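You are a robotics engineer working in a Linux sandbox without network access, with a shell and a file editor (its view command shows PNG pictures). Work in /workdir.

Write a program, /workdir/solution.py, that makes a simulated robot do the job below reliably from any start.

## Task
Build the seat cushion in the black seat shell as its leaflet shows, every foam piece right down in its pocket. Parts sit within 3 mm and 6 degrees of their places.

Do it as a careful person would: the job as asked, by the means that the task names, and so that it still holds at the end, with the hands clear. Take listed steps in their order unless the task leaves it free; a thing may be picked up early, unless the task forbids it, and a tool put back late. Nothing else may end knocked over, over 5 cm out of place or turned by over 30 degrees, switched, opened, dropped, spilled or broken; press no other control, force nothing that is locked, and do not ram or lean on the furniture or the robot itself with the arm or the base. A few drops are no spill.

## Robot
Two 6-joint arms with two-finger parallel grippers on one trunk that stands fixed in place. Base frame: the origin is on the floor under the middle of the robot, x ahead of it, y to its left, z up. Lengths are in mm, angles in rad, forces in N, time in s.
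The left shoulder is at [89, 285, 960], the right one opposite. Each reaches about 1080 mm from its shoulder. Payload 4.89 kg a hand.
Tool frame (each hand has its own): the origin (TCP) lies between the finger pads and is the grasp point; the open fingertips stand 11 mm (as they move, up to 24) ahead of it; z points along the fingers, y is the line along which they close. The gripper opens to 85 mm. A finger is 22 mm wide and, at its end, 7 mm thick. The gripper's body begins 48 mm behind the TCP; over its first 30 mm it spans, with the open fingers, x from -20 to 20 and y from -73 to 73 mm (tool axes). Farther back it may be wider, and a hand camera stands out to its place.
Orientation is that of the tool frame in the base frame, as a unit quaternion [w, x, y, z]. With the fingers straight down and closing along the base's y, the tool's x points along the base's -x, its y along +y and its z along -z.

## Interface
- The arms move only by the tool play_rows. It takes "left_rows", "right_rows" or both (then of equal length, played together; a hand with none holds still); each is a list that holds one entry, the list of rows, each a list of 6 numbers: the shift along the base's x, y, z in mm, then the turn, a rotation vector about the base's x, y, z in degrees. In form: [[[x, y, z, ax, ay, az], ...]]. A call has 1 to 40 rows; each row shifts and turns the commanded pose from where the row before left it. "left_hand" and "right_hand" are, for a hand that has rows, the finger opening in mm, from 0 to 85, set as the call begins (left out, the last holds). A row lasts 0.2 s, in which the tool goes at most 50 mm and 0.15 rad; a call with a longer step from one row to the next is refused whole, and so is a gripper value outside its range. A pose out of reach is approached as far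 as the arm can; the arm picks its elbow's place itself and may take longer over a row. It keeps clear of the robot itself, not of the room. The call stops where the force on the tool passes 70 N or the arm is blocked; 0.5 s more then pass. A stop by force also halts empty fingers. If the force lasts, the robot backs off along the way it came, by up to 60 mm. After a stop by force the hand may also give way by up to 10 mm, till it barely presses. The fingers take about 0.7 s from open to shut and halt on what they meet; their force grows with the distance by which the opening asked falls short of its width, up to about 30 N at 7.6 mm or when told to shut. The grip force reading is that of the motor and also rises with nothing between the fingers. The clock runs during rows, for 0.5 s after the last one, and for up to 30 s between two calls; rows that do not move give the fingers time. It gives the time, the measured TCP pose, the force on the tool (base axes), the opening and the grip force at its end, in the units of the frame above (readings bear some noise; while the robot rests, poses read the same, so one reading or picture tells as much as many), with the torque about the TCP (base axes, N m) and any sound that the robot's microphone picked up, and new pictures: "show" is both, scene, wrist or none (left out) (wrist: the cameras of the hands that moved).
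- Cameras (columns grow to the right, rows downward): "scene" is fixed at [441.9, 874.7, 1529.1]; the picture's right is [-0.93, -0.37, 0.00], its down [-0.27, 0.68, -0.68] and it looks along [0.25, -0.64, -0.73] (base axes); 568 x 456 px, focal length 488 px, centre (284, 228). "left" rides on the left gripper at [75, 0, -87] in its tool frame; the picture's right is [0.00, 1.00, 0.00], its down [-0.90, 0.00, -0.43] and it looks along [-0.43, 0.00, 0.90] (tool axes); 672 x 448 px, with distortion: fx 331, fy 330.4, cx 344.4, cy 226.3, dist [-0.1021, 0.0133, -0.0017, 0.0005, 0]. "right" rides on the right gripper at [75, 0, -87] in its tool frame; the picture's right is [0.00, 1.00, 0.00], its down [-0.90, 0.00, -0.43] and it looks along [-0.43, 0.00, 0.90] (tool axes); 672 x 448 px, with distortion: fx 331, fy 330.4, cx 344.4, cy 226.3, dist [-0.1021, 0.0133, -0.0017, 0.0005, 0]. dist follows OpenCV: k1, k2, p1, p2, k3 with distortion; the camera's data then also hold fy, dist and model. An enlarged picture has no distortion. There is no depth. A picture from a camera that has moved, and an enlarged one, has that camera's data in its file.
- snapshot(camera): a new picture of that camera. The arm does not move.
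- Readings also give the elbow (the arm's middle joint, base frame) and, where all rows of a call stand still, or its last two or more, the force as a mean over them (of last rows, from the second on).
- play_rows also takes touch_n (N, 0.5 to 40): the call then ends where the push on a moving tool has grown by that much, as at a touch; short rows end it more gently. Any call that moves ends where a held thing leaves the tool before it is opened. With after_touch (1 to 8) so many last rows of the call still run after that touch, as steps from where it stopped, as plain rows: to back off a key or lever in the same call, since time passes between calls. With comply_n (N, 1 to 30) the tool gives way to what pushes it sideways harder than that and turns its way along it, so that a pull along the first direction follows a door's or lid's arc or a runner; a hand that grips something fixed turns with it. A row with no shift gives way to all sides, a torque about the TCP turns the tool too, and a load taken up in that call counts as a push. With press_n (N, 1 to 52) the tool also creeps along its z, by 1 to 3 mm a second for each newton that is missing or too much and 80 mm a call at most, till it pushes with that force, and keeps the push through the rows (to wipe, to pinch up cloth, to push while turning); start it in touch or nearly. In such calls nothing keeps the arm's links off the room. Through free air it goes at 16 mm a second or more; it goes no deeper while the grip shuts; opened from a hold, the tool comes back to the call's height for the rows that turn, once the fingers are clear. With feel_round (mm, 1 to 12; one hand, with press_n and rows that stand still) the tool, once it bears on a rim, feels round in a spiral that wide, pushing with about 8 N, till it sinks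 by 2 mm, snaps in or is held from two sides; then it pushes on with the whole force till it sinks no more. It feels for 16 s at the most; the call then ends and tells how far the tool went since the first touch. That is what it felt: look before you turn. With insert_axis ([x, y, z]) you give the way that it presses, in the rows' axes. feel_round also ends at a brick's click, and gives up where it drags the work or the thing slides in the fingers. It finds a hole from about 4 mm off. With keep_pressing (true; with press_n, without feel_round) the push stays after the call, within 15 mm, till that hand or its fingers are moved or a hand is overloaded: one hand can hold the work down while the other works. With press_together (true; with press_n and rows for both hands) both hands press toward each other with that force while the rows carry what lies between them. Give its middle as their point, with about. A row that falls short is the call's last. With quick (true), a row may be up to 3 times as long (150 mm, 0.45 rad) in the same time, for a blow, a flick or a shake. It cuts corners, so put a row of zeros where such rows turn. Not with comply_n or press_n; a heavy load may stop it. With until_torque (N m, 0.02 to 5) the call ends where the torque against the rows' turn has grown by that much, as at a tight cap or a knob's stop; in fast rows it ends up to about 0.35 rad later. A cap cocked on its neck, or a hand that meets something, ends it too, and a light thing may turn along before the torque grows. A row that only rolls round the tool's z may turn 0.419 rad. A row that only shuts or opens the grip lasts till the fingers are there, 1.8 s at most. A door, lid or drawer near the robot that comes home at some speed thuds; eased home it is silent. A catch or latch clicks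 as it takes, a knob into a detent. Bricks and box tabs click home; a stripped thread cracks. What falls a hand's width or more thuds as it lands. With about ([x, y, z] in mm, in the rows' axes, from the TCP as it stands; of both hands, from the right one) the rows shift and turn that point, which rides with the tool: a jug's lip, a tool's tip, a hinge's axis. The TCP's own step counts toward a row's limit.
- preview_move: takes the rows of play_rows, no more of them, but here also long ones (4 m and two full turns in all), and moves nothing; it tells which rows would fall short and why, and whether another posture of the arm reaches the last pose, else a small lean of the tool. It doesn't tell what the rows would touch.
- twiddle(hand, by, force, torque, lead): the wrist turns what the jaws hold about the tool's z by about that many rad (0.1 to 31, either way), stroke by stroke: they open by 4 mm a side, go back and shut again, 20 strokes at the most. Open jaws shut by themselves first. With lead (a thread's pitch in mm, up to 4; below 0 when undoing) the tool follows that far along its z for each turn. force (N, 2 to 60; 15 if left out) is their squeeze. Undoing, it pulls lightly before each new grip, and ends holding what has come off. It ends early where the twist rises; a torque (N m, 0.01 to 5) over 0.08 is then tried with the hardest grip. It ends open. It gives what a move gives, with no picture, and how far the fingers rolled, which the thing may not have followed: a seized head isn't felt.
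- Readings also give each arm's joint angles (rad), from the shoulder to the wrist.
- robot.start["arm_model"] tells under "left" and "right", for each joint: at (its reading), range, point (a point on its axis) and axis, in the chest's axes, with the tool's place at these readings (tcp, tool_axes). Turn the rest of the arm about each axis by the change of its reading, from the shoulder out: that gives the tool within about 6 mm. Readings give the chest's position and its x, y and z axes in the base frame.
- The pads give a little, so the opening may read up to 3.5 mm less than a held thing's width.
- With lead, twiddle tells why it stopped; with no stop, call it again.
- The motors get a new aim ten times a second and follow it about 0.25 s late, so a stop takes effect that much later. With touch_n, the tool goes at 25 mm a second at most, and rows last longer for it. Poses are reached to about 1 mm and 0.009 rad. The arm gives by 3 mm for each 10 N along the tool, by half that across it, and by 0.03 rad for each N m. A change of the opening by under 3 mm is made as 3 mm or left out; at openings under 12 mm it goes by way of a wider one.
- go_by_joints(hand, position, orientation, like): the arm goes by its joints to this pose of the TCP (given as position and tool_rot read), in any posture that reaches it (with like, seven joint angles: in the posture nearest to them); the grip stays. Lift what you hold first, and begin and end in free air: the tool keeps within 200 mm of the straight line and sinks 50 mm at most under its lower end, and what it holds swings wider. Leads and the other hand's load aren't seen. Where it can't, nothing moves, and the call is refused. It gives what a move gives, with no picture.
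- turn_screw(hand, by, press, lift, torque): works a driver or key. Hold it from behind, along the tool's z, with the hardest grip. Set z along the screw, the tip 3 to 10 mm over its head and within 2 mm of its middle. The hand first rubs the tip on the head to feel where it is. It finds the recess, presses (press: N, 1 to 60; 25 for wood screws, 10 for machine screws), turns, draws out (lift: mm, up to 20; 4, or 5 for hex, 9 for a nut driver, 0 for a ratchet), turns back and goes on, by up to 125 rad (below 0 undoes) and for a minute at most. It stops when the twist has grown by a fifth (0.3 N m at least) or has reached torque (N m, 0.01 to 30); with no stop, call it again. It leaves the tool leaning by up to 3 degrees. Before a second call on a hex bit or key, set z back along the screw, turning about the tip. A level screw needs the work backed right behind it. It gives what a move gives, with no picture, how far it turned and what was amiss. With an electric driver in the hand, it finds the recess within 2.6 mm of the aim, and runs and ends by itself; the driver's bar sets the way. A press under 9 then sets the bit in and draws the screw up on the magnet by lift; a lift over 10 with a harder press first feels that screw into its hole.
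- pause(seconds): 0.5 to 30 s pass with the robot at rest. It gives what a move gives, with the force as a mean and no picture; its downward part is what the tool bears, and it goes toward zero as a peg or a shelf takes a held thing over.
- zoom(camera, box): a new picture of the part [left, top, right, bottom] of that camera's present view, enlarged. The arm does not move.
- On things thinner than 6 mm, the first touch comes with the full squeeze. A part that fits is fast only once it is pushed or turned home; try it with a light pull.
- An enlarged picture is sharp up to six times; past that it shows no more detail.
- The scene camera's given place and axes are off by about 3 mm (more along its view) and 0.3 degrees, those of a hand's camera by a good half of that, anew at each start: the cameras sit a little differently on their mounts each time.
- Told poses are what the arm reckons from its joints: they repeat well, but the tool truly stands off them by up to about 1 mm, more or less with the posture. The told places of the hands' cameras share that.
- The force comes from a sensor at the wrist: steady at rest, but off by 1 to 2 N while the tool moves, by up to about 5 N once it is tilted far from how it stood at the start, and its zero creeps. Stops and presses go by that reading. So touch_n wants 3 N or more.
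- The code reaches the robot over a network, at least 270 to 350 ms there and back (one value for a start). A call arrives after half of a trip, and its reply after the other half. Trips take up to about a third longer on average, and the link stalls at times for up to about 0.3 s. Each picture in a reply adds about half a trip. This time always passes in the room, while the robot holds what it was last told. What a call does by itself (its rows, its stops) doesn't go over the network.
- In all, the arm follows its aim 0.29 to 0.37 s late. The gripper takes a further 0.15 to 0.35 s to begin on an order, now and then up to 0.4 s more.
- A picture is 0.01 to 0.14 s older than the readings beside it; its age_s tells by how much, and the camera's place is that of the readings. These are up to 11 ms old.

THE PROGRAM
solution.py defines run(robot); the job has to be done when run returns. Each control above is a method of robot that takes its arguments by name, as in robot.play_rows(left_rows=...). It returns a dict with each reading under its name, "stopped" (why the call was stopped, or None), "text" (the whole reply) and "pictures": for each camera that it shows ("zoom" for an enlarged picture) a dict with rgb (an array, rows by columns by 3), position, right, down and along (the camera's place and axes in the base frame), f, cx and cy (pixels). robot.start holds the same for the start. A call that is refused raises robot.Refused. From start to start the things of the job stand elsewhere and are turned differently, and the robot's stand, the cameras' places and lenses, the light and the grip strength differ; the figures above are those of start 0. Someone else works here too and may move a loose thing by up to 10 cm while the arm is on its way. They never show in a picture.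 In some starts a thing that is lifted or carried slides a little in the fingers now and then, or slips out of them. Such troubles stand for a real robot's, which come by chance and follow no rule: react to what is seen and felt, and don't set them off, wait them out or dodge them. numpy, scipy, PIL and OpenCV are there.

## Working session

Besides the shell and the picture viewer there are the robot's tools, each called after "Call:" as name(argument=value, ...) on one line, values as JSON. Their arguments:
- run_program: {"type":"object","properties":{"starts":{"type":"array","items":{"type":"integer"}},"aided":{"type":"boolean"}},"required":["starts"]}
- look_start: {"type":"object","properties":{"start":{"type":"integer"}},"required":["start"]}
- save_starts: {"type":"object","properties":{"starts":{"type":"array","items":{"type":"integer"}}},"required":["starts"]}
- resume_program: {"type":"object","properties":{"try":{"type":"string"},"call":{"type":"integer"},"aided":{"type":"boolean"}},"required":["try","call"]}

Start 0 reads:
time_s: 0.0
left_position: [474.0, 372.0, 1042.8]
left_tool_rot: [0.0, 0.0, 1.0, 0.0]
left_wrist_force: [0.0, 0.0, 0.0]
left_ft_torque: [0.0, 0.0, 0.0]
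left_width: 85.2
left_gripper_force: 0.0
left_joint angles: [-0.213, -0.206, 0.0, 2.012, 1.806, 1.571, -0.213]
left_elbow: [-23.2, 395.0, 1376.0]
right_position: [473.9, 22.0, 1082.9]
right_tool_rot: [0.0, 0.0, 1.0, 0.001]
right_wrist_force: [0.0, 0.0, 0.0]
right_ft_torque: [0.0, 0.0, 0.0]
right_width: 85.2
right_gripper_force: 0.1
right_joint angles: [0.595, 0.241, 0.0, 1.454, 1.695, 1.569, 0.595]
right_elbow: [140.1, -358.1, 1373.0]
chest position: [-0.0, -0.0, 960.1]
chest axes: [[1.0, 0.0, 0.0], [0.0, 1.0, 0.0], [0.0, 0.0, 1.0]]
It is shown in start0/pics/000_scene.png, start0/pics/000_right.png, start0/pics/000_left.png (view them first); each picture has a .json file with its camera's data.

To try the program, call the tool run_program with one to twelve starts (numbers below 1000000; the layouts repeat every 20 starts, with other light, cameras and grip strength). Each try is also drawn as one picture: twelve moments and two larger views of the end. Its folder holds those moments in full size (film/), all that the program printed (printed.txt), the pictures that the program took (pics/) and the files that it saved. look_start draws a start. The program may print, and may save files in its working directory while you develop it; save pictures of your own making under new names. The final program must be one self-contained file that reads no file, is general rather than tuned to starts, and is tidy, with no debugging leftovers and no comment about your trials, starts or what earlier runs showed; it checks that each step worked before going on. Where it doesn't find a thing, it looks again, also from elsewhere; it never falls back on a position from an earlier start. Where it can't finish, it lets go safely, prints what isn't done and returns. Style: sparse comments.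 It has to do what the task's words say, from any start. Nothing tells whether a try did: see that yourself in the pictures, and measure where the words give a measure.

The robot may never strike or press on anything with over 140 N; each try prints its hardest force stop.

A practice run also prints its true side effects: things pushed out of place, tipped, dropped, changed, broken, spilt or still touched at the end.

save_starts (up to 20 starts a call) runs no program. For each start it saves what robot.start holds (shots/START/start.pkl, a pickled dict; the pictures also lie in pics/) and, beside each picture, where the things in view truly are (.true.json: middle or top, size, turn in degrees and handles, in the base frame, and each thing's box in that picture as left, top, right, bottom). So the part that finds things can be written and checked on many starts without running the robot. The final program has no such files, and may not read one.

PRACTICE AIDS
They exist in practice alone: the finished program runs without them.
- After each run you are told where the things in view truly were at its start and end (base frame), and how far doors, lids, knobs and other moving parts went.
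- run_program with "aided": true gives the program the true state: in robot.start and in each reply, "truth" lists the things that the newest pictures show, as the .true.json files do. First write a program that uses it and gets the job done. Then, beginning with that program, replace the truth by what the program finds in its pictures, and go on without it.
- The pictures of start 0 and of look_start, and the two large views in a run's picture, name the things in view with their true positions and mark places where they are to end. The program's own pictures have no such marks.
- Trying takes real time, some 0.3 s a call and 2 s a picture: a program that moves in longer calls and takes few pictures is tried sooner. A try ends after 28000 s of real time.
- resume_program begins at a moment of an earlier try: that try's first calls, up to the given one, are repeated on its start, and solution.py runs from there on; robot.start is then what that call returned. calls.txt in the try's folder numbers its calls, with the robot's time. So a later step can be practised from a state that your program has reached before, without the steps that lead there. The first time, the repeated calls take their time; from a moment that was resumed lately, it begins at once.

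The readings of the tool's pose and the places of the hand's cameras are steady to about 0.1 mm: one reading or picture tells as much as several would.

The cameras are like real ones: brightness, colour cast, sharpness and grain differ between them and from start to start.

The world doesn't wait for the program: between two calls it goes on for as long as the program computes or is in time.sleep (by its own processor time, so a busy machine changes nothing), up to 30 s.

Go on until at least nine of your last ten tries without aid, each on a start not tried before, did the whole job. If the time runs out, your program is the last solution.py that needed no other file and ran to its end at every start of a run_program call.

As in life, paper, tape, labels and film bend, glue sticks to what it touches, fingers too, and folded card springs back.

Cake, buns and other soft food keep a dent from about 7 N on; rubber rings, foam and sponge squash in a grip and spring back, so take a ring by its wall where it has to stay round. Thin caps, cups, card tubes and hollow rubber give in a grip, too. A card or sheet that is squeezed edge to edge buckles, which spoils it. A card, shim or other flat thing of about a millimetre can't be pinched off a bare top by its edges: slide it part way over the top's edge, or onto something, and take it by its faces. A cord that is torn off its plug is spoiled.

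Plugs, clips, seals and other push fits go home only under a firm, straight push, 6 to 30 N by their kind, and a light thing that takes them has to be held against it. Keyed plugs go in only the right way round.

```bash
cd /workdir; ls -laR . | head -50; cat start0/pics/*.json; nproc; free -g; python3 -V
```

```text
.:
total 16
drwxr-xr-x  4 agent agent 4096 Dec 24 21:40 .
drwxr-xr-x 22 root  root  4096 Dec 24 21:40 ..
drwxr-xr-x  2 agent agent 4096 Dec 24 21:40 pics
drwxr-xr-x  3 agent agent 4096 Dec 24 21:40 start0

./pics:
total 8
drwxr-xr-x 2 agent agent 4096 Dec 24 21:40 .
drwxr-xr-x 4 agent agent 4096 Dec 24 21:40 ..

./start0:
total 12
drwxr-xr-x 3 agent agent 4096 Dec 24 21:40 .
drwxr-xr-x 4 agent agent 4096 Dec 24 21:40 ..
drwxr-xr-x 2 agent agent 4096 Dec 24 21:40 pics

./start0/pics:
total 1068
drwxr-xr-x 2 agent agent   4096 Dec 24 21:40 .
drwxr-xr-x 3 agent agent   4096 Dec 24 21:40 ..
-rw-r--r-- 1 agent agent    273 Jan  1  1970 000_left.json
-rw-r--r-- 1 agent agent 349114 Jan  1  1970 000_left.png
-rw-r--r-- 1 agent agent    272 Jan  1  1970 000_right.json
-rw-r--r-- 1 agent agent 365347 Jan  1  1970 000_right.png
-rw-r--r-- 1 agent agent    196 Jan  1  1970 000_scene.json
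-rw-r--r-- 1 agent agent 352227 Jan  1  1970 000_scene.png
{"position": [397.8, 372.8, 1129.6], "right": [0.0001, 1.0, -0.0012], "down": [0.9023, 0.0004, 0.4312], "along": [0.4312, -0.0011, -0.9023], "f": 331.0, "cx": 344.4, "cy": 226.3, "fy": 330.4, "dist": [-0.1021, 0.0133, -0.0017, 0.0005, 0], "model": "radial", "age_s": 0.046}{"position": [399.1, 22.4, 1170.3], "right": [-0.0002, 1.0, 0.0008], "down": [0.9025, -0.0001, 0.4307], "along": [0.4307, 0.0007, -0.9025], "f": 331.0, "cx": 344.4, "cy": 226.3, "fy": 330.4, "dist": [-0.1021, 0.0133, -0.0017, 0.0005, 0], "model": "radial", "age_s": 0.023}{"position": [441.9, 874.7, 1529.1], "right": [-0.9308, -0.3655, 0.0], "down": [-0.2666, 0.6788, -0.6842], "along": [0.2501, -0.6369, -0.7293], "f": 487.8, "cx": 284.0, "cy": 228.0, "age_s": 0.05}2
               total        used        free      shared  buff/cache   available
Mem:               3           0           3           0           0           3
Swap:              0           0           0
Python 3.13.15
```

View /workdir/start0/pics/000_scene.png

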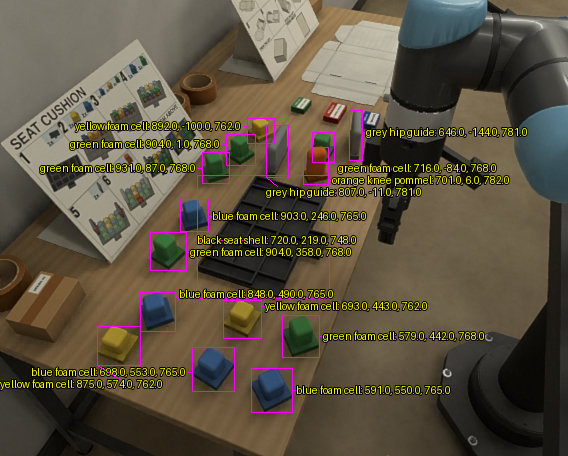

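View /workdir/start0/pics/000_right.png

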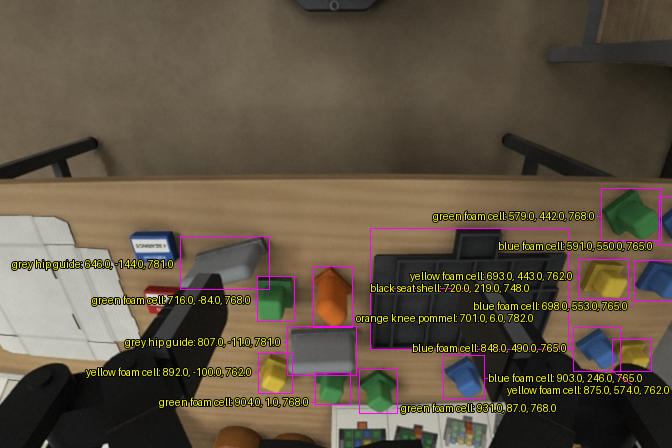

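View /workdir/start0/pics/000_left.png

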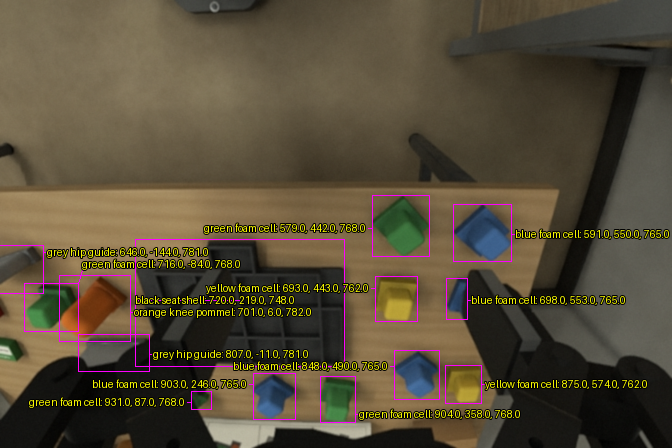

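Call:
save_starts(starts=[0,1,2,3,4,5,6,7,8,9,10,11,12,13,14,15,16,17,18,19])

```text
shots/0: start.pkl, pics/000_scene.true.json, pics/000_right.true.json, pics/000_left.true.json
shots/1: start.pkl, pics/000_scene.true.json, pics/000_right.true.json, pics/000_left.true.json
shots/2: start.pkl, pics/000_scene.true.json, pics/000_right.true.json, pics/000_left.true.json
shots/3: start.pkl, pics/000_scene.true.json, pics/000_right.true.json, pics/000_left.true.json
shots/4: start.pkl, pics/000_scene.true.json, pics/000_right.true.json, pics/000_left.true.json
shots/5: start.pkl, pics/000_scene.true.json, pics/000_right.true.json, pics/000_left.true.json
shots/6: start.pkl, pics/000_scene.true.json, pics/000_right.true.json, pics/000_left.true.json
shots/7: start.pkl, pics/000_scene.true.json, pics/000_right.true.json, pics/000_left.true.json
shots/8: start.pkl, pics/000_scene.true.json, pics/000_right.true.json, pics/000_left.true.json
shots/9: start.pkl, pics/000_scene.true.json, pics/000_right.true.json, pics/000_left.true.json
shots/10: start.pkl, pics/000_scene.true.json, pics/000_right.true.json, pics/000_left.true.json
shots/11: start.pkl, pics/000_scene.true.json, pics/000_right.true.json, pics/000_left.true.json
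shots/12: start.pkl, pics/000_scene.true.json, pics/000_right.true.json, pics/000_left.true.json
shots/13: start.pkl, pics/000_scene.true.json, pics/000_right.true.json, pics/000_left.true.json
shots/14: start.pkl, pics/000_scene.true.json, pics/000_right.true.json, pics/000_left.true.json
shots/15: start.pkl, pics/000_scene.true.json, pics/000_right.true.json, pics/000_left.true.json
shots/16: start.pkl, pics/000_scene.true.json, pics/000_right.true.json, pics/000_left.true.json
shots/17: start.pkl, pics/000_scene.true.json, pics/000_right.true.json, pics/000_left.true.json
shots/18: start.pkl, pics/000_scene.true.json, pics/000_right.true.json, pics/000_left.true.json
shots/19: start.pkl, pics/000_scene.true.json, pics/000_right.true.json, pics/000_left.true.json
```

Call:
look_start(start=1)

```text
time_s: 0.0
left_position: [559.6, 410.6, 1024.4]
left_tool_rot: [0.0, 0.0, 1.0, 0.0]
left_wrist_force: [0.0, 0.0, 0.0]
left_ft_torque: [0.0, 0.0, 0.0]
left_width: 85.3
left_gripper_force: 0.0
left_joint angles: [-0.253, 0.017, 0.0, 1.861, 1.878, 1.571, -0.253]
left_elbow: [69.0, 414.9, 1384.8]
right_position: [554.2, -88.4, 999.8]
right_tool_rot: [0.0, 0.0, 1.0, 0.0]
right_wrist_force: [0.0, 0.0, 0.0]
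right_ft_torque: [0.0, 0.0, 0.0]
right_width: 85.3
right_gripper_force: 0.0
right_joint angles: [0.363, 0.26, 0.0, 1.646, 1.906, 1.571, 0.365]
right_elbow: [160.1, -374.0, 1371.0]
chest position: [0.1, -0.0, 959.8]
chest axes: [[1.0, 0.0, 0.0], [0.0, 1.0, 0.0], [0.0, 0.0, 1.0]]
pictures: runs/002_start1/pics/000_scene.png, runs/002_start1/pics/000_right.png, runs/002_start1/pics/000_left.png
```

```bash
cd /workdir; ls -R shots/0 runs; cat shots/0/pics/000_scene.true.json; python3 -c "
import pickle
s=pickle.load(open('shots/0/start.pkl','rb'))
for k,v in s.items():
    if k=='pictures':
        for c,p in v.items(): print(c,{a:(b if a!='rgb' else b.shape) for a,b in p.items()})
    else: print(k,':',v)
"; pip list 2>/dev/null
```

```text
runs:
002_start1

runs/002_start1:
pics

runs/002_start1/pics:
000_left.json
000_left.png
000_right.json
000_right.png
000_scene.json
000_scene.png

shots/0:
pics
start.pkl

shots/0/pics:
000_left.json
000_left.png
000_left.true.json
000_right.json
000_right.png
000_right.true.json
000_scene.json
000_scene.png
000_scene.true.json
{"time_s": 0.0, "things": [{"name": "black seat shell", "centre": [720.0, 219.0, 748.0], "size": [302.0, 224.0, 17.0], "yaw": -90.0, "tilt": 0, "foot_top_z": [740.0, 757.0], "box": [197, 175, 329, 298]}, {"name": "green foam cell", "centre": [579.0, 442.0, 768.0], "size": [52.0, 52.0, 56.0], "yaw": 43.0, "tilt": 0, "foot_top_z": [740.0, 796.0], "box": [282, 315, 319, 357]}, {"name": "blue foam cell", "centre": [698.0, 553.0, 765.0], "size": [52.0, 52.0, 50.0], "yaw": 170.0, "tilt": 0, "foot_top_z": [740.0, 790.0], "box": [192, 347, 234, 391]}, {"name": "green foam cell", "centre": [904.0, 1.0, 768.0], "size": [52.0, 52.0, 56.0], "yaw": -21.0, "tilt": 0, "foot_top_z": [740.0, 796.0], "box": [226, 134, 255, 165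]}, {"name": "green foam cell", "centre": [904.0, 358.0, 768.0], "size": [52.0, 52.0, 56.0], "yaw": -102.0, "tilt": 0, "foot_top_z": [740.0, 796.0], "box": [150, 232, 186, 270]}, {"name": "green foam cell", "centre": [716.0, -84.0, 768.0], "size": [52.0, 52.0, 56.0], "yaw": 178.0, "tilt": 0, "foot_top_z": [740.0, 796.0], "box": [312, 132, 334, 162]}, {"name": "yellow foam cell", "centre": [693.0, 443.0, 762.0], "size": [52.0, 52.0, 44.0], "yaw": 85.0, "tilt": 0, "foot_top_z": [740.0, 784.0], "box": [223, 300, 261, 338]}, {"name": "blue foam cell", "centre": [903.0, 246.0, 765.0], "size": [52.0, 52.0, 50.0], "yaw": 42.0, "tilt": 0, "foot_top_z": [740.0, 790.0], "box": [180, 199, 208, 231]}, {"name": "green foam cell", "centre": [931.0, 87.0, 768.0], "size": [52.0, 52.0, 56.0], "yaw": -134.0, "tilt": 0, "foot_top_z": [740.0, 796.0], "box": [202, 152, 229, 183]}, {"name": "blue foam cell", "centre": [591.0, 550.0, 765.0], "size": [52.0, 52.0, 50.0], "yaw": -41.0, "tilt": 0, "foot_top_z": [740.0, 790.0], "box": [251, 368, 292, 412]}, {"name": "yellow foam cell", "centre": [892.0, -100.0, 762.0], "size": [52.0, 52.0, 44.0], "yaw": 150.0, "tilt": 0, "foot_top_z": [740.0, 784.0], "box": [247, 118, 274, 143]}, {"name": "yellow foam cell", "centre": [875.0, 574.0, 762.0], "size": [52.0, 52.0, 44.0], "yaw": 1.0, "tilt": 0, "foot_top_z": [740.0, 784.0], "box": [97, 326, 140, 365]}, {"name": "blue foam cell", "centre": [848.0, 490.0, 765.0], "size": [52.0, 52.0, 50.0], "yaw": -135.0, "tilt": 0, "foot_top_z": [740.0, 790.0], "box": [140, 292, 175, 331]}, {"name": "grey hip guide", "centre": [646.0, -144.0, 781.0], "size": [24.0, 110.0, 82.0], "yaw": -164.0, "tilt": 0, "foot_top_z": [740.0, 822.0], "box": [349, 110, 362, 160]}, {"name": "grey hip guide", "centre": [807.0, -11.0, 781.0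], "size": [24.0, 110.0, 82.0], "yaw": -176.0, "tilt": 0, "foot_top_z": [740.0, 822.0], "box": [266, 125, 288, 177]}, {"name": "orange knee pommel", "centre": [701.0, 6.0, 782.0], "size": [52.0, 36.0, 85.0], "yaw": 41.0, "tilt": 0, "foot_top_z": [740.0, 825.0], "box": [303, 147, 328, 184]}]}stopped : None
text : time_s: 0.0
left_position: [474.0, 372.0, 1042.8]
left_tool_rot: [0.0, 0.0, 1.0, 0.0]
left_wrist_force: [0.0, 0.0, 0.0]
left_ft_torque: [0.0, 0.0, 0.0]
left_width: 85.2
left_gripper_force: 0.0
left_joint angles: [-0.213, -0.206, 0.0, 2.012, 1.806, 1.571, -0.213]
left_elbow: [-23.2, 395.0, 1376.0]
right_position: [473.9, 22.0, 1082.9]
right_tool_rot: [0.0, 0.0, 1.0, 0.001]
right_wrist_force: [0.0, 0.0, 0.0]
right_ft_torque: [0.0, 0.0, 0.0]
right_width: 85.2
right_gripper_force: 0.1
right_joint angles: [0.595, 0.241, 0.0, 1.454, 1.695, 1.569, 0.595]
right_elbow: [140.1, -358.1, 1373.0]
chest position: [-0.0, -0.0, 960.1]
chest axes: [[1.0, 0.0, 0.0], [0.0, 1.0, 0.0], [0.0, 0.0, 1.0]]
time_s : 0.0
left_position : [474.0, 372.0, 1042.8]
left_tool_rot : [0.0, 0.0, 1.0, 0.0]
left_wrist_force : [0.0, 0.0, 0.0]
left_ft_torque : [0.0, 0.0, 0.0]
left_width : 85.2
left_gripper_force : 0.0
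left_joint angles : [-0.213, -0.206, 0.0, 2.012, 1.806, 1.571, -0.213]
left_elbow : [-23.2, 395.0, 1376.0]
right_position : [473.9, 22.0, 1082.9]
right_tool_rot : [0.0, 0.0, 1.0, 0.001]
right_wrist_force : [0.0, 0.0, 0.0]
right_ft_torque : [0.0, 0.0, 0.0]
right_width : 85.2
right_gripper_force : 0.1
right_joint angles : [0.595, 0.241, 0.0, 1.454, 1.695, 1.569, 0.595]
right_elbow : [140.1, -358.1, 1373.0]
chest position : [-0.0, -0.0, 960.1]
chest axes : [[1.0, 0.0, 0.0], [0.0, 1.0, 0.0], [0.0, 0.0, 1.0]]
scene {'position': array([ 441.9,  874.7, 1529.1]), 'right': array([-0.9308, -0.3655,  0.    ]), 'down': array([-0.2666,  0.6788, -0.6842]), 'along': array([ 0.2501, -0.6369, -0.7293]), 'f': 487.8, 'cx': 284.0, 'cy': 228.0, 'age_s': 0.05, 'rgb': (456, 568, 3)}
right {'position': array([ 399.1,   22.4, 1170.3]), 'right': array([-2.e-04,  1.e+00,  8.e-04]), 'down': array([ 9.025e-01, -1.000e-04,  4.307e-01]), 'along': array([ 4.307e-01,  7.000e-04, -9.025e-01]), 'f': 331.0, 'cx': 344.4, 'cy': 226.3, 'fy': 330.4, 'dist': array([-0.1021,  0.0133, -0.0017,  0.0005,  0.    ]), 'model': 'radial', 'age_s': 0.023, 'rgb': (448, 672, 3)}
left {'position': array([ 397.8,  372.8, 1129.6]), 'right': array([ 1.0e-04,  1.0e+00, -1.2e-03]), 'down': array([9.023e-01, 4.000e-04, 4.312e-01]), 'along': array([ 0.4312, -0.0011, -0.9023]), 'f': 331.0, 'cx': 344.4, 'cy': 226.3, 'fy': 330.4, 'dist': array([-0.1021,  0.0133, -0.0017,  0.0005,  0.    ]), 'model': 'radial', 'age_s': 0.046, 'rgb': (448, 672, 3)}
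arm_model : {'left': {'at': [-0.21241, -0.20595, 0.0, 2.01167, 1.80624, 1.5708, -0.21223], 'range': [[-2.96706, 2.96706], [-1.65806, 1.95477], [0.0, 0.0], [0.03491, 2.86234], [-1.15192, 4.76475], [-2.96706, 2.96706], [-3.05433, 3.05433]], 'point': [[60.0, 420.0, 0.0], [89.1, 285.1, 0.0], [89.1, 285.1, 0.0], [-23.5, 394.8, 416.0], [349.2, 475.2, 324.7], [376.0, 351.1, 324.7], [473.8, 372.1, 224.8]], 'axis': [[0.0, 0.0, -1.0], [-0.2108, 0.9775, 0.0], [0.0, 0.0, 0.0], [-0.2108, 0.9775, 0.0], [0.2108, -0.9775, 0.0], [0.9775, 0.2108, 0.0004], [-0.0004, 0.0, 1.0]], 'slides': [False, False, False, False, False, False, False], 'tcp': [473.8, 372.1, 82.7], 'tool_axes': [[-1.0, -0.0002, -0.0004], [-0.0002, 1.0, 0.0], [0.0004, 0.0, -1.0]]}, 'right': {'at': [0.59428, 0.24051, 0.0, 1.45334, 1.69454, 1.56905, 0.59428], 'range': [[-2.96706, 2.96706], [-1.65806, 1.95477], [0.0, 0.0], [0.03491, 2.86234], [-1.15192, 4.76475], [-2.96706, 2.96706], [-3.05433, 3.05433]], 'point': [[60.0, -420.0, 0.0], [-17.3, -305.7, 0.0], [-17.3, -305.7, 0.0], [139.9, -357.5, 412.8], [462.3, -139.7, 364.7], [391.1, -34.5, 364.7], [474.0, 21.7, 264.8]], 'axis': [[0.0, 0.0, 1.0], [-0.56, 0.8285, 0.0], [0.0, 0.0, 0.0], [-0.56, 0.8285, 0.0], [0.56, -0.8285, 0.0], [-0.8285, -0.56, -0.0008], [-0.0003, 0.0019, -1.0]], 'slides': [False, False, False, False, False, False, False], 'tcp': [473.9, 22.0, 122.7], 'tool_axes': [[-1.0, -0.0001, 0.0003], [-0.0001, 1.0, 0.0019], [-0.0003, 0.0019, -1.0]]}}
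```

View /workdir/runs/002_start1/pics/000_scene.png

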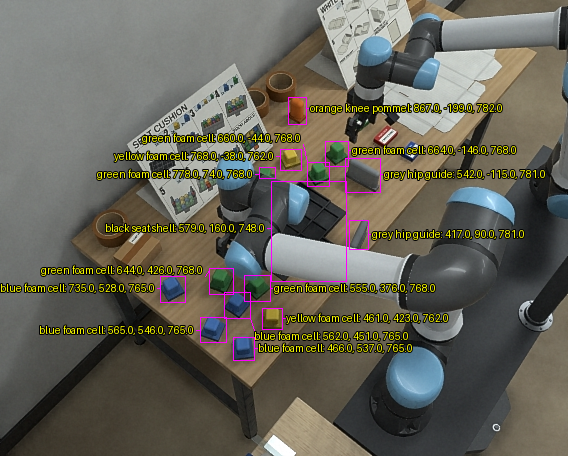

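```bash
cd /workdir; mkdir -p view; cat > mont.py <<'E'
import pickle, numpy as np, json
from PIL import Image
for g in range(4):
    ims=[pickle.load(open(f'shots/{i}/start.pkl','rb'))['pictures']['scene']['rgb'] for i in range(g*6,min(20,g*6+6))]
    while len(ims)<6: ims.append(ims[0]*0)
    Image.fromarray(np.vstack([np.hstack(ims[:3]),np.hstack(ims[3:])])).save(f'view/m{g}.png')
for i in range(20):
    s=pickle.load(open(f'shots/{i}/start.pkl','rb'))
    T={}
    for c in ['scene','left','right']:
        for t in json.load(open(f'shots/{i}/pics/000_{c}.true.json'))['things']:
            T[(t['name'],tuple(t['centre']))]=t
    from collections import Counter
    print(i,s['pictures']['scene']['position'],s['pictures']['scene']['f'],s['left_position'],s['right_position'],s['chest position'],dict(Counter(k[0].split()[0] for k in T)))
    for t in T.values():
        if 'shell' in t['name']: print('    ',t['centre'],t['size'],t['yaw'],t['foot_top_z'])
    P=np.array([t['centre'] for t in T.values()]); print('    ',P.min(0),P.max(0), set((t['name'],tuple(t['size']),t['tilt']) for t in T.values()) if i<3 else '')
E
python3 mont.py
```

```text
0 [ 441.9  874.7 1529.1] 487.8 [474.0, 372.0, 1042.8] [473.9, 22.0, 1082.9] [-0.0, -0.0, 960.1] {'black': 1, 'green': 5, 'blue': 4, 'yellow': 3, 'grey': 2, 'orange': 1}
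     [720.0, 219.0, 748.0] [302.0, 224.0, 17.0] -90.0 [740.0, 757.0]
     [ 579. -144.  748.] [931. 574. 782.] {('yellow foam cell', (52.0, 52.0, 44.0), 0), ('green foam cell', (52.0, 52.0, 56.0), 0), ('black seat shell', (302.0, 224.0, 17.0), 0), ('grey hip guide', (24.0, 110.0, 82.0), 0), ('orange knee pommel', (52.0, 36.0, 85.0), 0), ('blue foam cell', (52.0, 52.0, 50.0), 0)}
1 [ -11.1  952.1 2307.9] 626.4 [559.6, 410.6, 1024.4] [554.2, -88.4, 999.8] [0.1, -0.0, 959.8] {'black': 1, 'green': 5, 'blue': 4, 'yellow': 3, 'grey': 2, 'orange': 1}
     [579.0, 160.0, 748.0] [302.0, 224.0, 17.0] -90.0 [740.0, 757.0]
     [ 417. -199.  748.] [867. 546. 782.] {('yellow foam cell', (52.0, 52.0, 44.0), 0), ('green foam cell', (52.0, 52.0, 56.0), 0), ('black seat shell', (302.0, 224.0, 17.0), 0), ('grey hip guide', (24.0, 110.0, 82.0), 0), ('orange knee pommel', (52.0, 36.0, 85.0), 0), ('blue foam cell', (52.0, 52.0, 50.0), 0)}
2 [   6.6  704.8 1489.8] 626.4 [576.2, 560.6, 1083.8] [558.6, -44.3, 990.2] [-0.0, 0.0, 960.0] {'black': 1, 'green': 5, 'blue': 4, 'yellow': 3, 'grey': 2, 'orange': 1}
     [579.0, 160.0, 748.0] [302.0, 224.0, 17.0] -90.0 [740.0, 757.0]
     [ 419. -178.  748.] [839. 547. 782.] {('yellow foam cell', (52.0, 52.0, 44.0), 0), ('green foam cell', (52.0, 52.0, 56.0), 0), ('black seat shell', (302.0, 224.0, 17.0), 0), ('grey hip guide', (24.0, 110.0, 82.0), 0), ('orange knee pommel', (52.0, 36.0, 85.0), 0), ('blue foam cell', (52.0, 52.0, 50.0), 0)}
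3 [ 591.  -595.4 1358.2] 469.7 [547.0, 543.8, 1010.4] [552.0, -97.5, 1045.9] [-0.0, 0.1, 959.9] {'black': 1, 'green': 5, 'blue': 4, 'yellow': 3, 'grey': 2, 'orange': 1}
     [729.0, 160.0, 748.0] [302.0, 224.0, 17.0] -90.0 [740.0, 757.0]
     [ 584. -207.  748.] [1004.  545.  782.] 
4 [ 234.4  160.1 1846.5] 510.6 [508.7, 463.2, 1048.2] [547.4, -119.8, 975.3] [-0.0, 0.0, 960.1] {'black': 1, 'green': 5, 'blue': 4, 'yellow': 3, 'grey': 2, 'orange': 1}
     [445.0, 97.0, 748.0] [302.0, 224.0, 17.0] -97.0 [740.0, 757.0]
     [ 364. -277.  748.] [689. 494. 782.] 
5 [ -36.3  749.1 1477.9] 567.4 [566.4, 428.4, 1047.0] [559.2, -38.4, 1071.7] [0.1, 0.1, 959.9] {'black': 1, 'green': 5, 'blue': 4, 'yellow': 3, 'grey': 2, 'orange': 1}
     [471.0, 111.0, 748.0] [302.0, 224.0, 17.0] -89.0 [740.0, 757.0]
     [ 318. -269.  748.] [803. 511. 782.] 
6 [ 203.3   16.5 1845.5] 576.1 [499.6, 361.8, 1065.2] [557.1, -62.6, 1016.1] [0.2, -0.0, 960.0] {'black': 1, 'green': 5, 'blue': 4, 'yellow': 3, 'grey': 2, 'orange': 1}
     [511.0, 113.0, 748.0] [302.0, 224.0, 17.0] -91.0 [740.0, 757.0]
     [ 321. -269.  748.] [738. 495. 782.] 
7 [ 278.1  897.3 1893.8] 626.4 [446.5, 440.6, 1006.6] [560.2, 10.7, 1083.8] [-0.1, 0.0, 960.0] {'black': 1, 'green': 5, 'blue': 4, 'yellow': 3, 'grey': 2, 'orange': 1}
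     [711.0, 183.0, 748.0] [302.0, 224.0, 17.0] -173.0 [740.0, 757.0]
     [ 523. -164.  748.] [884. 557. 782.] 
8 [ 552.3  975.7 1444.9] 504.7 [490.7, 413.6, 1054.5] [556.3, -70.9, 1046.5] [0.0, 0.1, 959.9] {'black': 1, 'green': 5, 'blue': 4, 'yellow': 3, 'grey': 2, 'orange': 1}
     [726.0, 156.0, 748.0] [302.0, 224.0, 17.0] -97.0 [740.0, 757.0]
     [ 522. -192.  748.] [905. 542. 782.] 
9 [ 392.9 -625.2 1448.2] 595.9 [542.2, 486.6, 1038.4] [558.7, -46.9, 1016.8] [0.1, -0.2, 960.1] {'black': 1, 'green': 5, 'blue': 4, 'yellow': 3, 'grey': 2, 'orange': 1}
     [626.0, 177.0, 748.0] [302.0, 224.0, 17.0] -89.0 [740.0, 757.0]
     [ 466. -219.  748.] [838. 538. 782.] 
10 [  58.1 -678.6 1391.9] 563.0 [682.6, 393.2, 1021.1] [552.2, -95.5, 1080.5] [0.0, -0.1, 959.8] {'black': 1, 'green': 5, 'blue': 4, 'yellow': 3, 'grey': 2, 'orange': 1}
     [479.0, 110.0, 748.0] [302.0, 224.0, 17.0] -90.0 [740.0, 757.0]
     [ 322. -265.  748.] [760. 478. 782.] 
11 [ -45.3 -769.4 2212.3] 626.4 [405.3, 556.8, 1082.7] [472.2, 45.3, 1000.7] [0.0, 0.0, 960.0] {'black': 1, 'green': 5, 'blue': 4, 'yellow': 3, 'grey': 2, 'orange': 1}
     [517.0, 205.0, 748.0] [302.0, 224.0, 17.0] -90.0 [740.0, 757.0]
     [ 387. -127.  748.] [774. 581. 782.] 
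12 [ 436.5  379.3 1811.7] 411.6 [543.5, 568.7, 1043.6] [560.1, 24.7, 1038.5] [0.1, -0.2, 960.1] {'black': 1, 'green': 5, 'blue': 4, 'yellow': 3, 'grey': 2, 'orange': 1}
     [589.0, 223.0, 748.0] [302.0, 224.0, 17.0] -89.0 [740.0, 757.0]
     [ 505. -136.  748.] [816. 603. 782.] 
13 [-328.5 1150.8 2087.3] 626.4 [384.0, 468.3, 992.6] [558.8, 43.6, 1038.1] [-0.0, -0.2, 960.1] {'black': 1, 'green': 5, 'blue': 4, 'yellow': 3, 'grey': 2, 'orange': 1}
     [535.0, 208.0, 748.0] [302.0, 224.0, 17.0] 167.0 [740.0, 757.0]
     [ 398. -162.  748.] [802. 596. 782.] 
14 [ 242.6  959.3 1397. ] 506.2 [447.4, 447.6, 1066.8] [558.0, -52.3, 995.6] [-0.0, 0.2, 959.8] {'black': 1, 'green': 5, 'blue': 4, 'yellow': 3, 'grey': 2, 'orange': 1}
     [629.0, 210.0, 748.0] [302.0, 224.0, 17.0] -90.0 [740.0, 757.0]
     [ 490. -162.  748.] [844. 599. 782.] 
15 [-103.5 1034.3 2275.3] 626.4 [461.5, 458.9, 1048.9] [560.3, -6.0, 1079.0] [-0.0, -0.2, 959.9] {'black': 1, 'green': 5, 'blue': 4, 'yellow': 3, 'grey': 2, 'orange': 1}
     [629.0, 160.0, 748.0] [302.0, 224.0, 17.0] -90.0 [740.0, 757.0]
     [ 463. -209.  748.] [815. 543. 782.] 
16 [ 267.7  144.3 1837.5] 519.6 [475.0, 455.3, 984.2] [551.0, -102.5, 1078.5] [-0.1, -0.1, 959.8] {'black': 1, 'green': 5, 'blue': 4, 'yellow': 3, 'grey': 2, 'orange': 1}
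     [438.0, 136.0, 748.0] [302.0, 224.0, 17.0] -97.0 [740.0, 757.0]
     [ 358. -269.  748.] [688. 495. 782.] 
17 [-109.2 1148.  1542.5] 626.4 [516.3, 489.6, 1082.1] [556.9, 60.8, 1024.8] [0.1, -0.0, 960.1] {'black': 1, 'green': 5, 'blue': 4, 'yellow': 3, 'grey': 2, 'orange': 1}
     [629.0, 260.0, 748.0] [302.0, 224.0, 17.0] -90.0 [740.0, 757.0]
     [ 465. -129.  748.] [823. 635. 782.] 
18 [ 230.4  257.1 1765.8] 493.5 [459.9, 544.7, 1082.3] [560.8, -1.9, 1061.4] [-0.1, -0.4, 960.1] {'black': 1, 'green': 5, 'blue': 4, 'yellow': 3, 'grey': 2, 'orange': 1}
     [579.0, 260.0, 748.0] [302.0, 224.0, 17.0] -90.0 [740.0, 757.0]
     [ 452. -103.  748.] [770. 654. 782.] 
19 [ 244.2 -592.2 1051.5] 570.8 [505.6, 552.4, 985.0] [560.8, 21.6, 1059.6] [-0.0, 0.2, 960.2] {'black': 1, 'green': 5, 'blue': 4, 'yellow': 3, 'grey': 2, 'orange': 1}
     [536.0, 236.0, 748.0] [302.0, 224.0, 17.0] -1.0 [740.0, 757.0]
     [ 377. -103.  748.] [735. 641. 782.] 
```

View /workdir/view/m0.png

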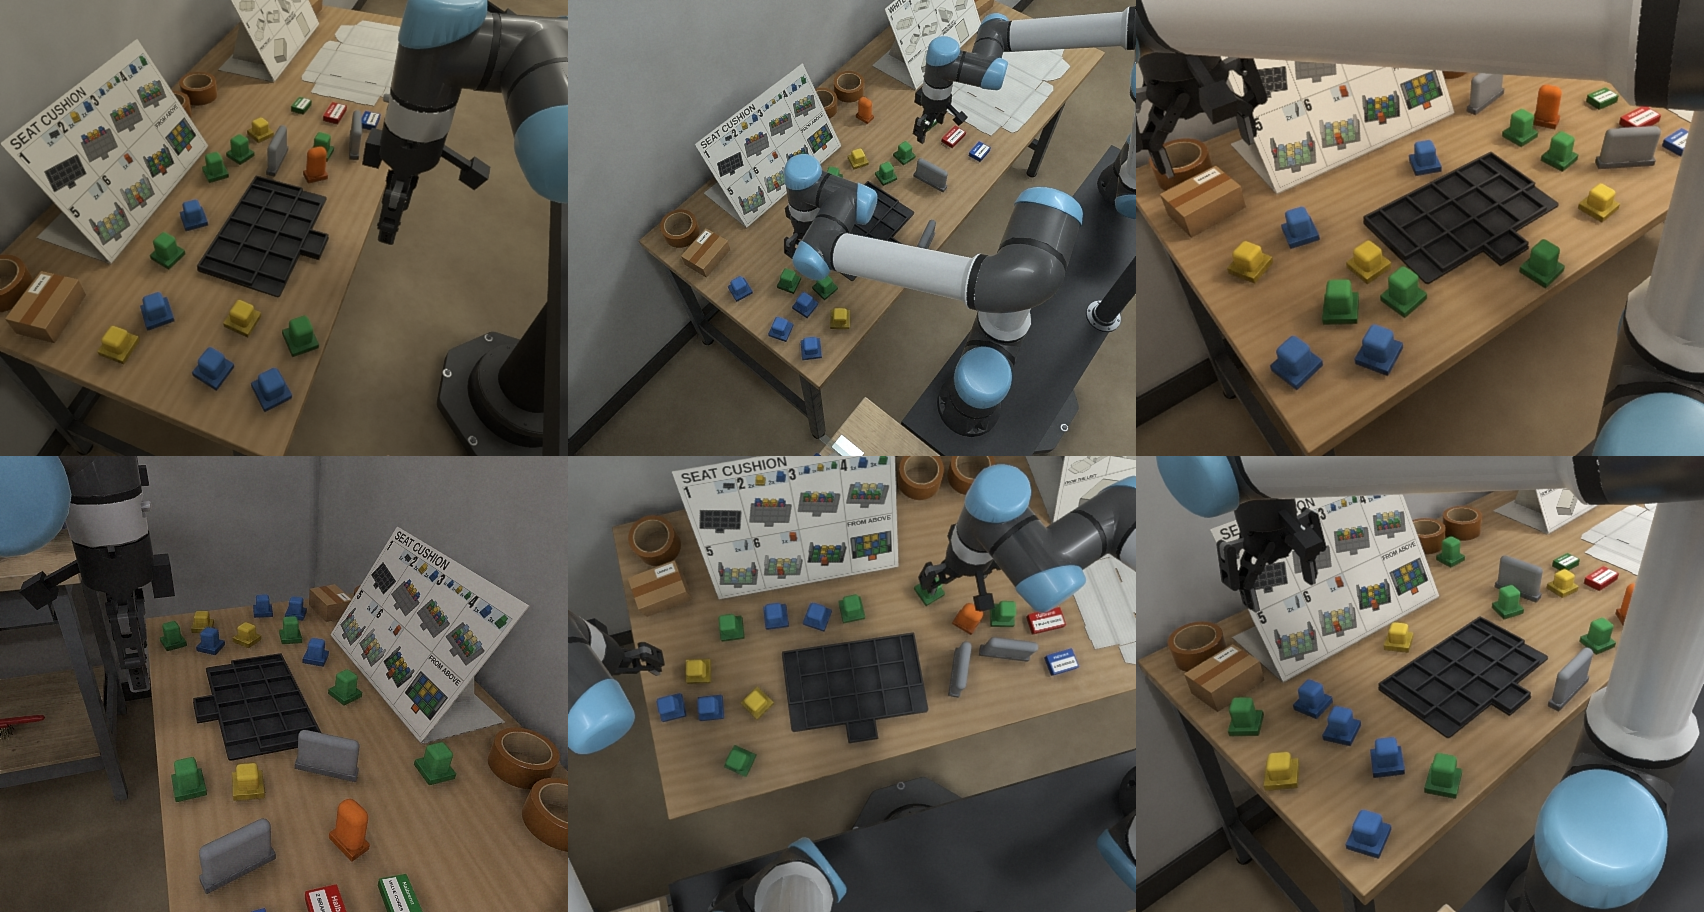

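View /workdir/view/m1.png

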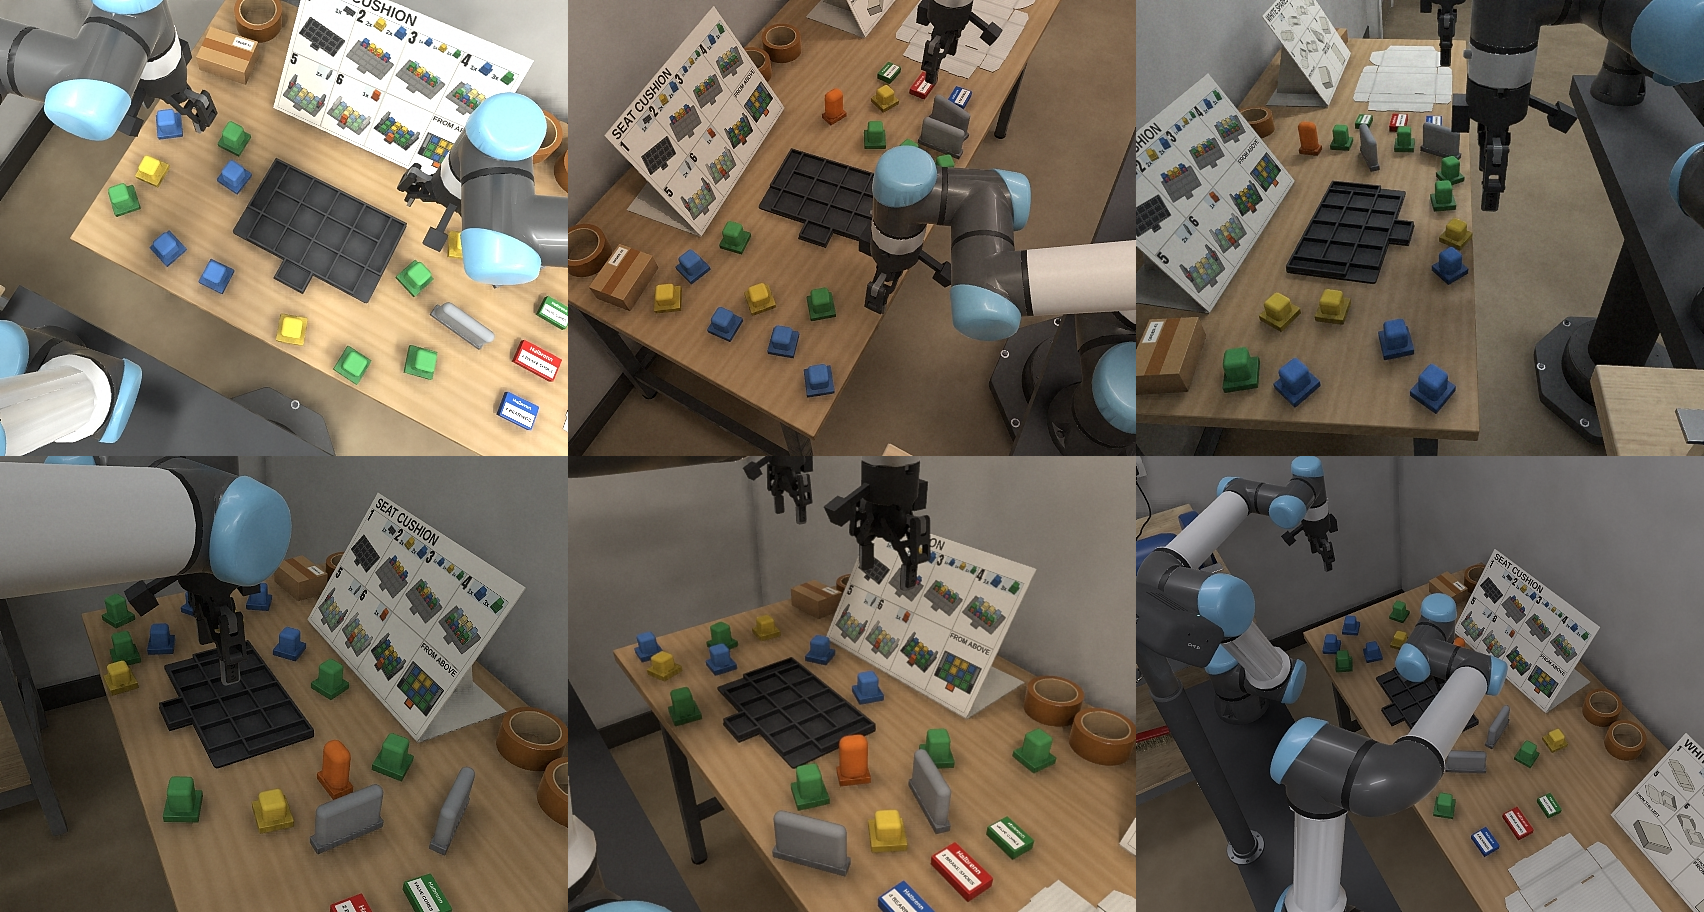

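View /workdir/view/m2.png

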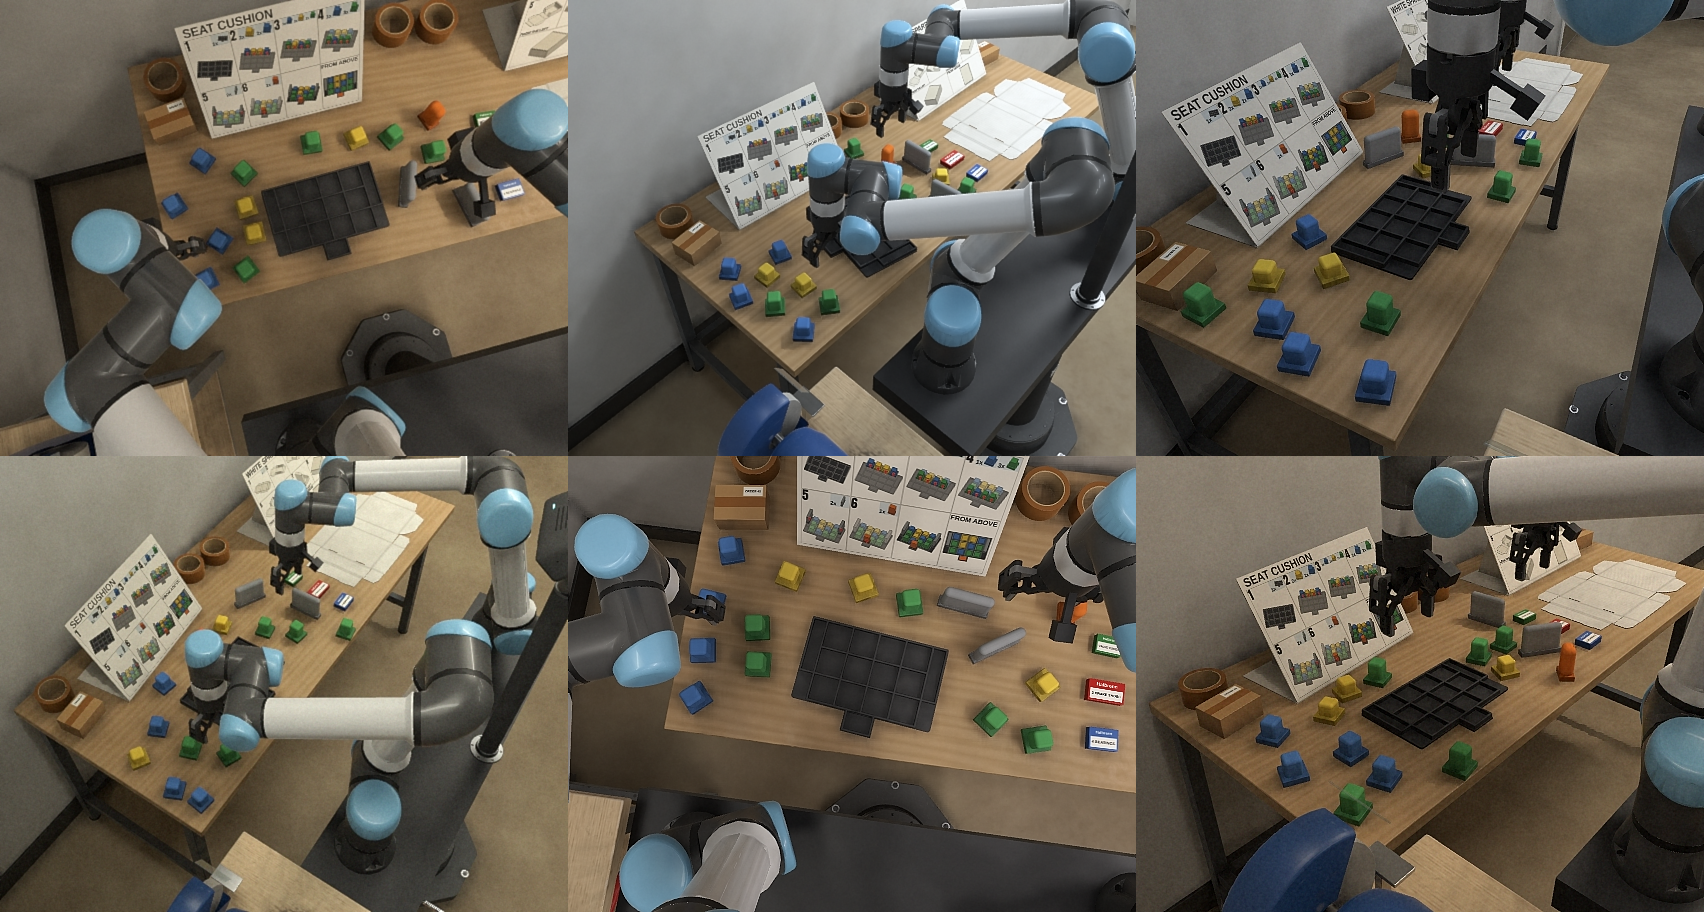

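View /workdir/view/m3.png

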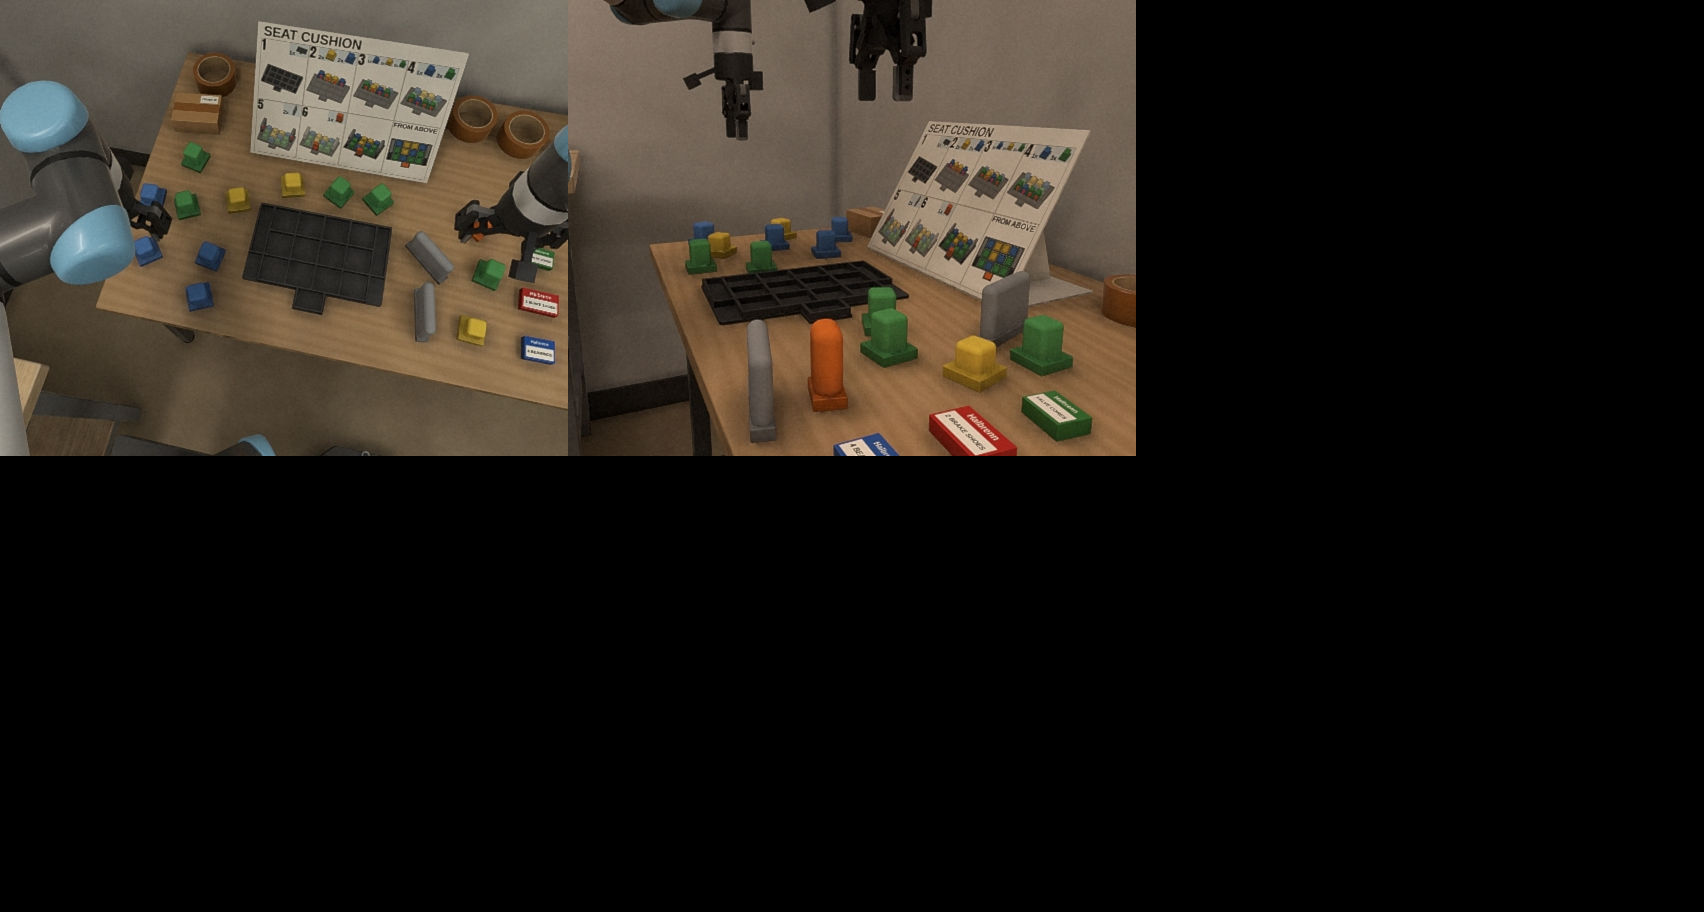

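```bash
cd /workdir; cat > solution.py <<'E'
import numpy as np, pickle
def run(robot):
    print(robot.start.keys())
    print(robot.start.get('truth'))
    for box in ([240,10,480,195],[250,30,365,110],[355,45,470,125],[245,95,350,170],[335,110,445,185],[235,190,400,320]):
        r=robot.zoom(camera='scene',box=box)
        print({k:(v if k!='rgb' else v.shape) for k,v in r['pictures']['zoom'].items()})
    print(r['text'])
    print(r.keys())
E
```

```text
(no output)
```

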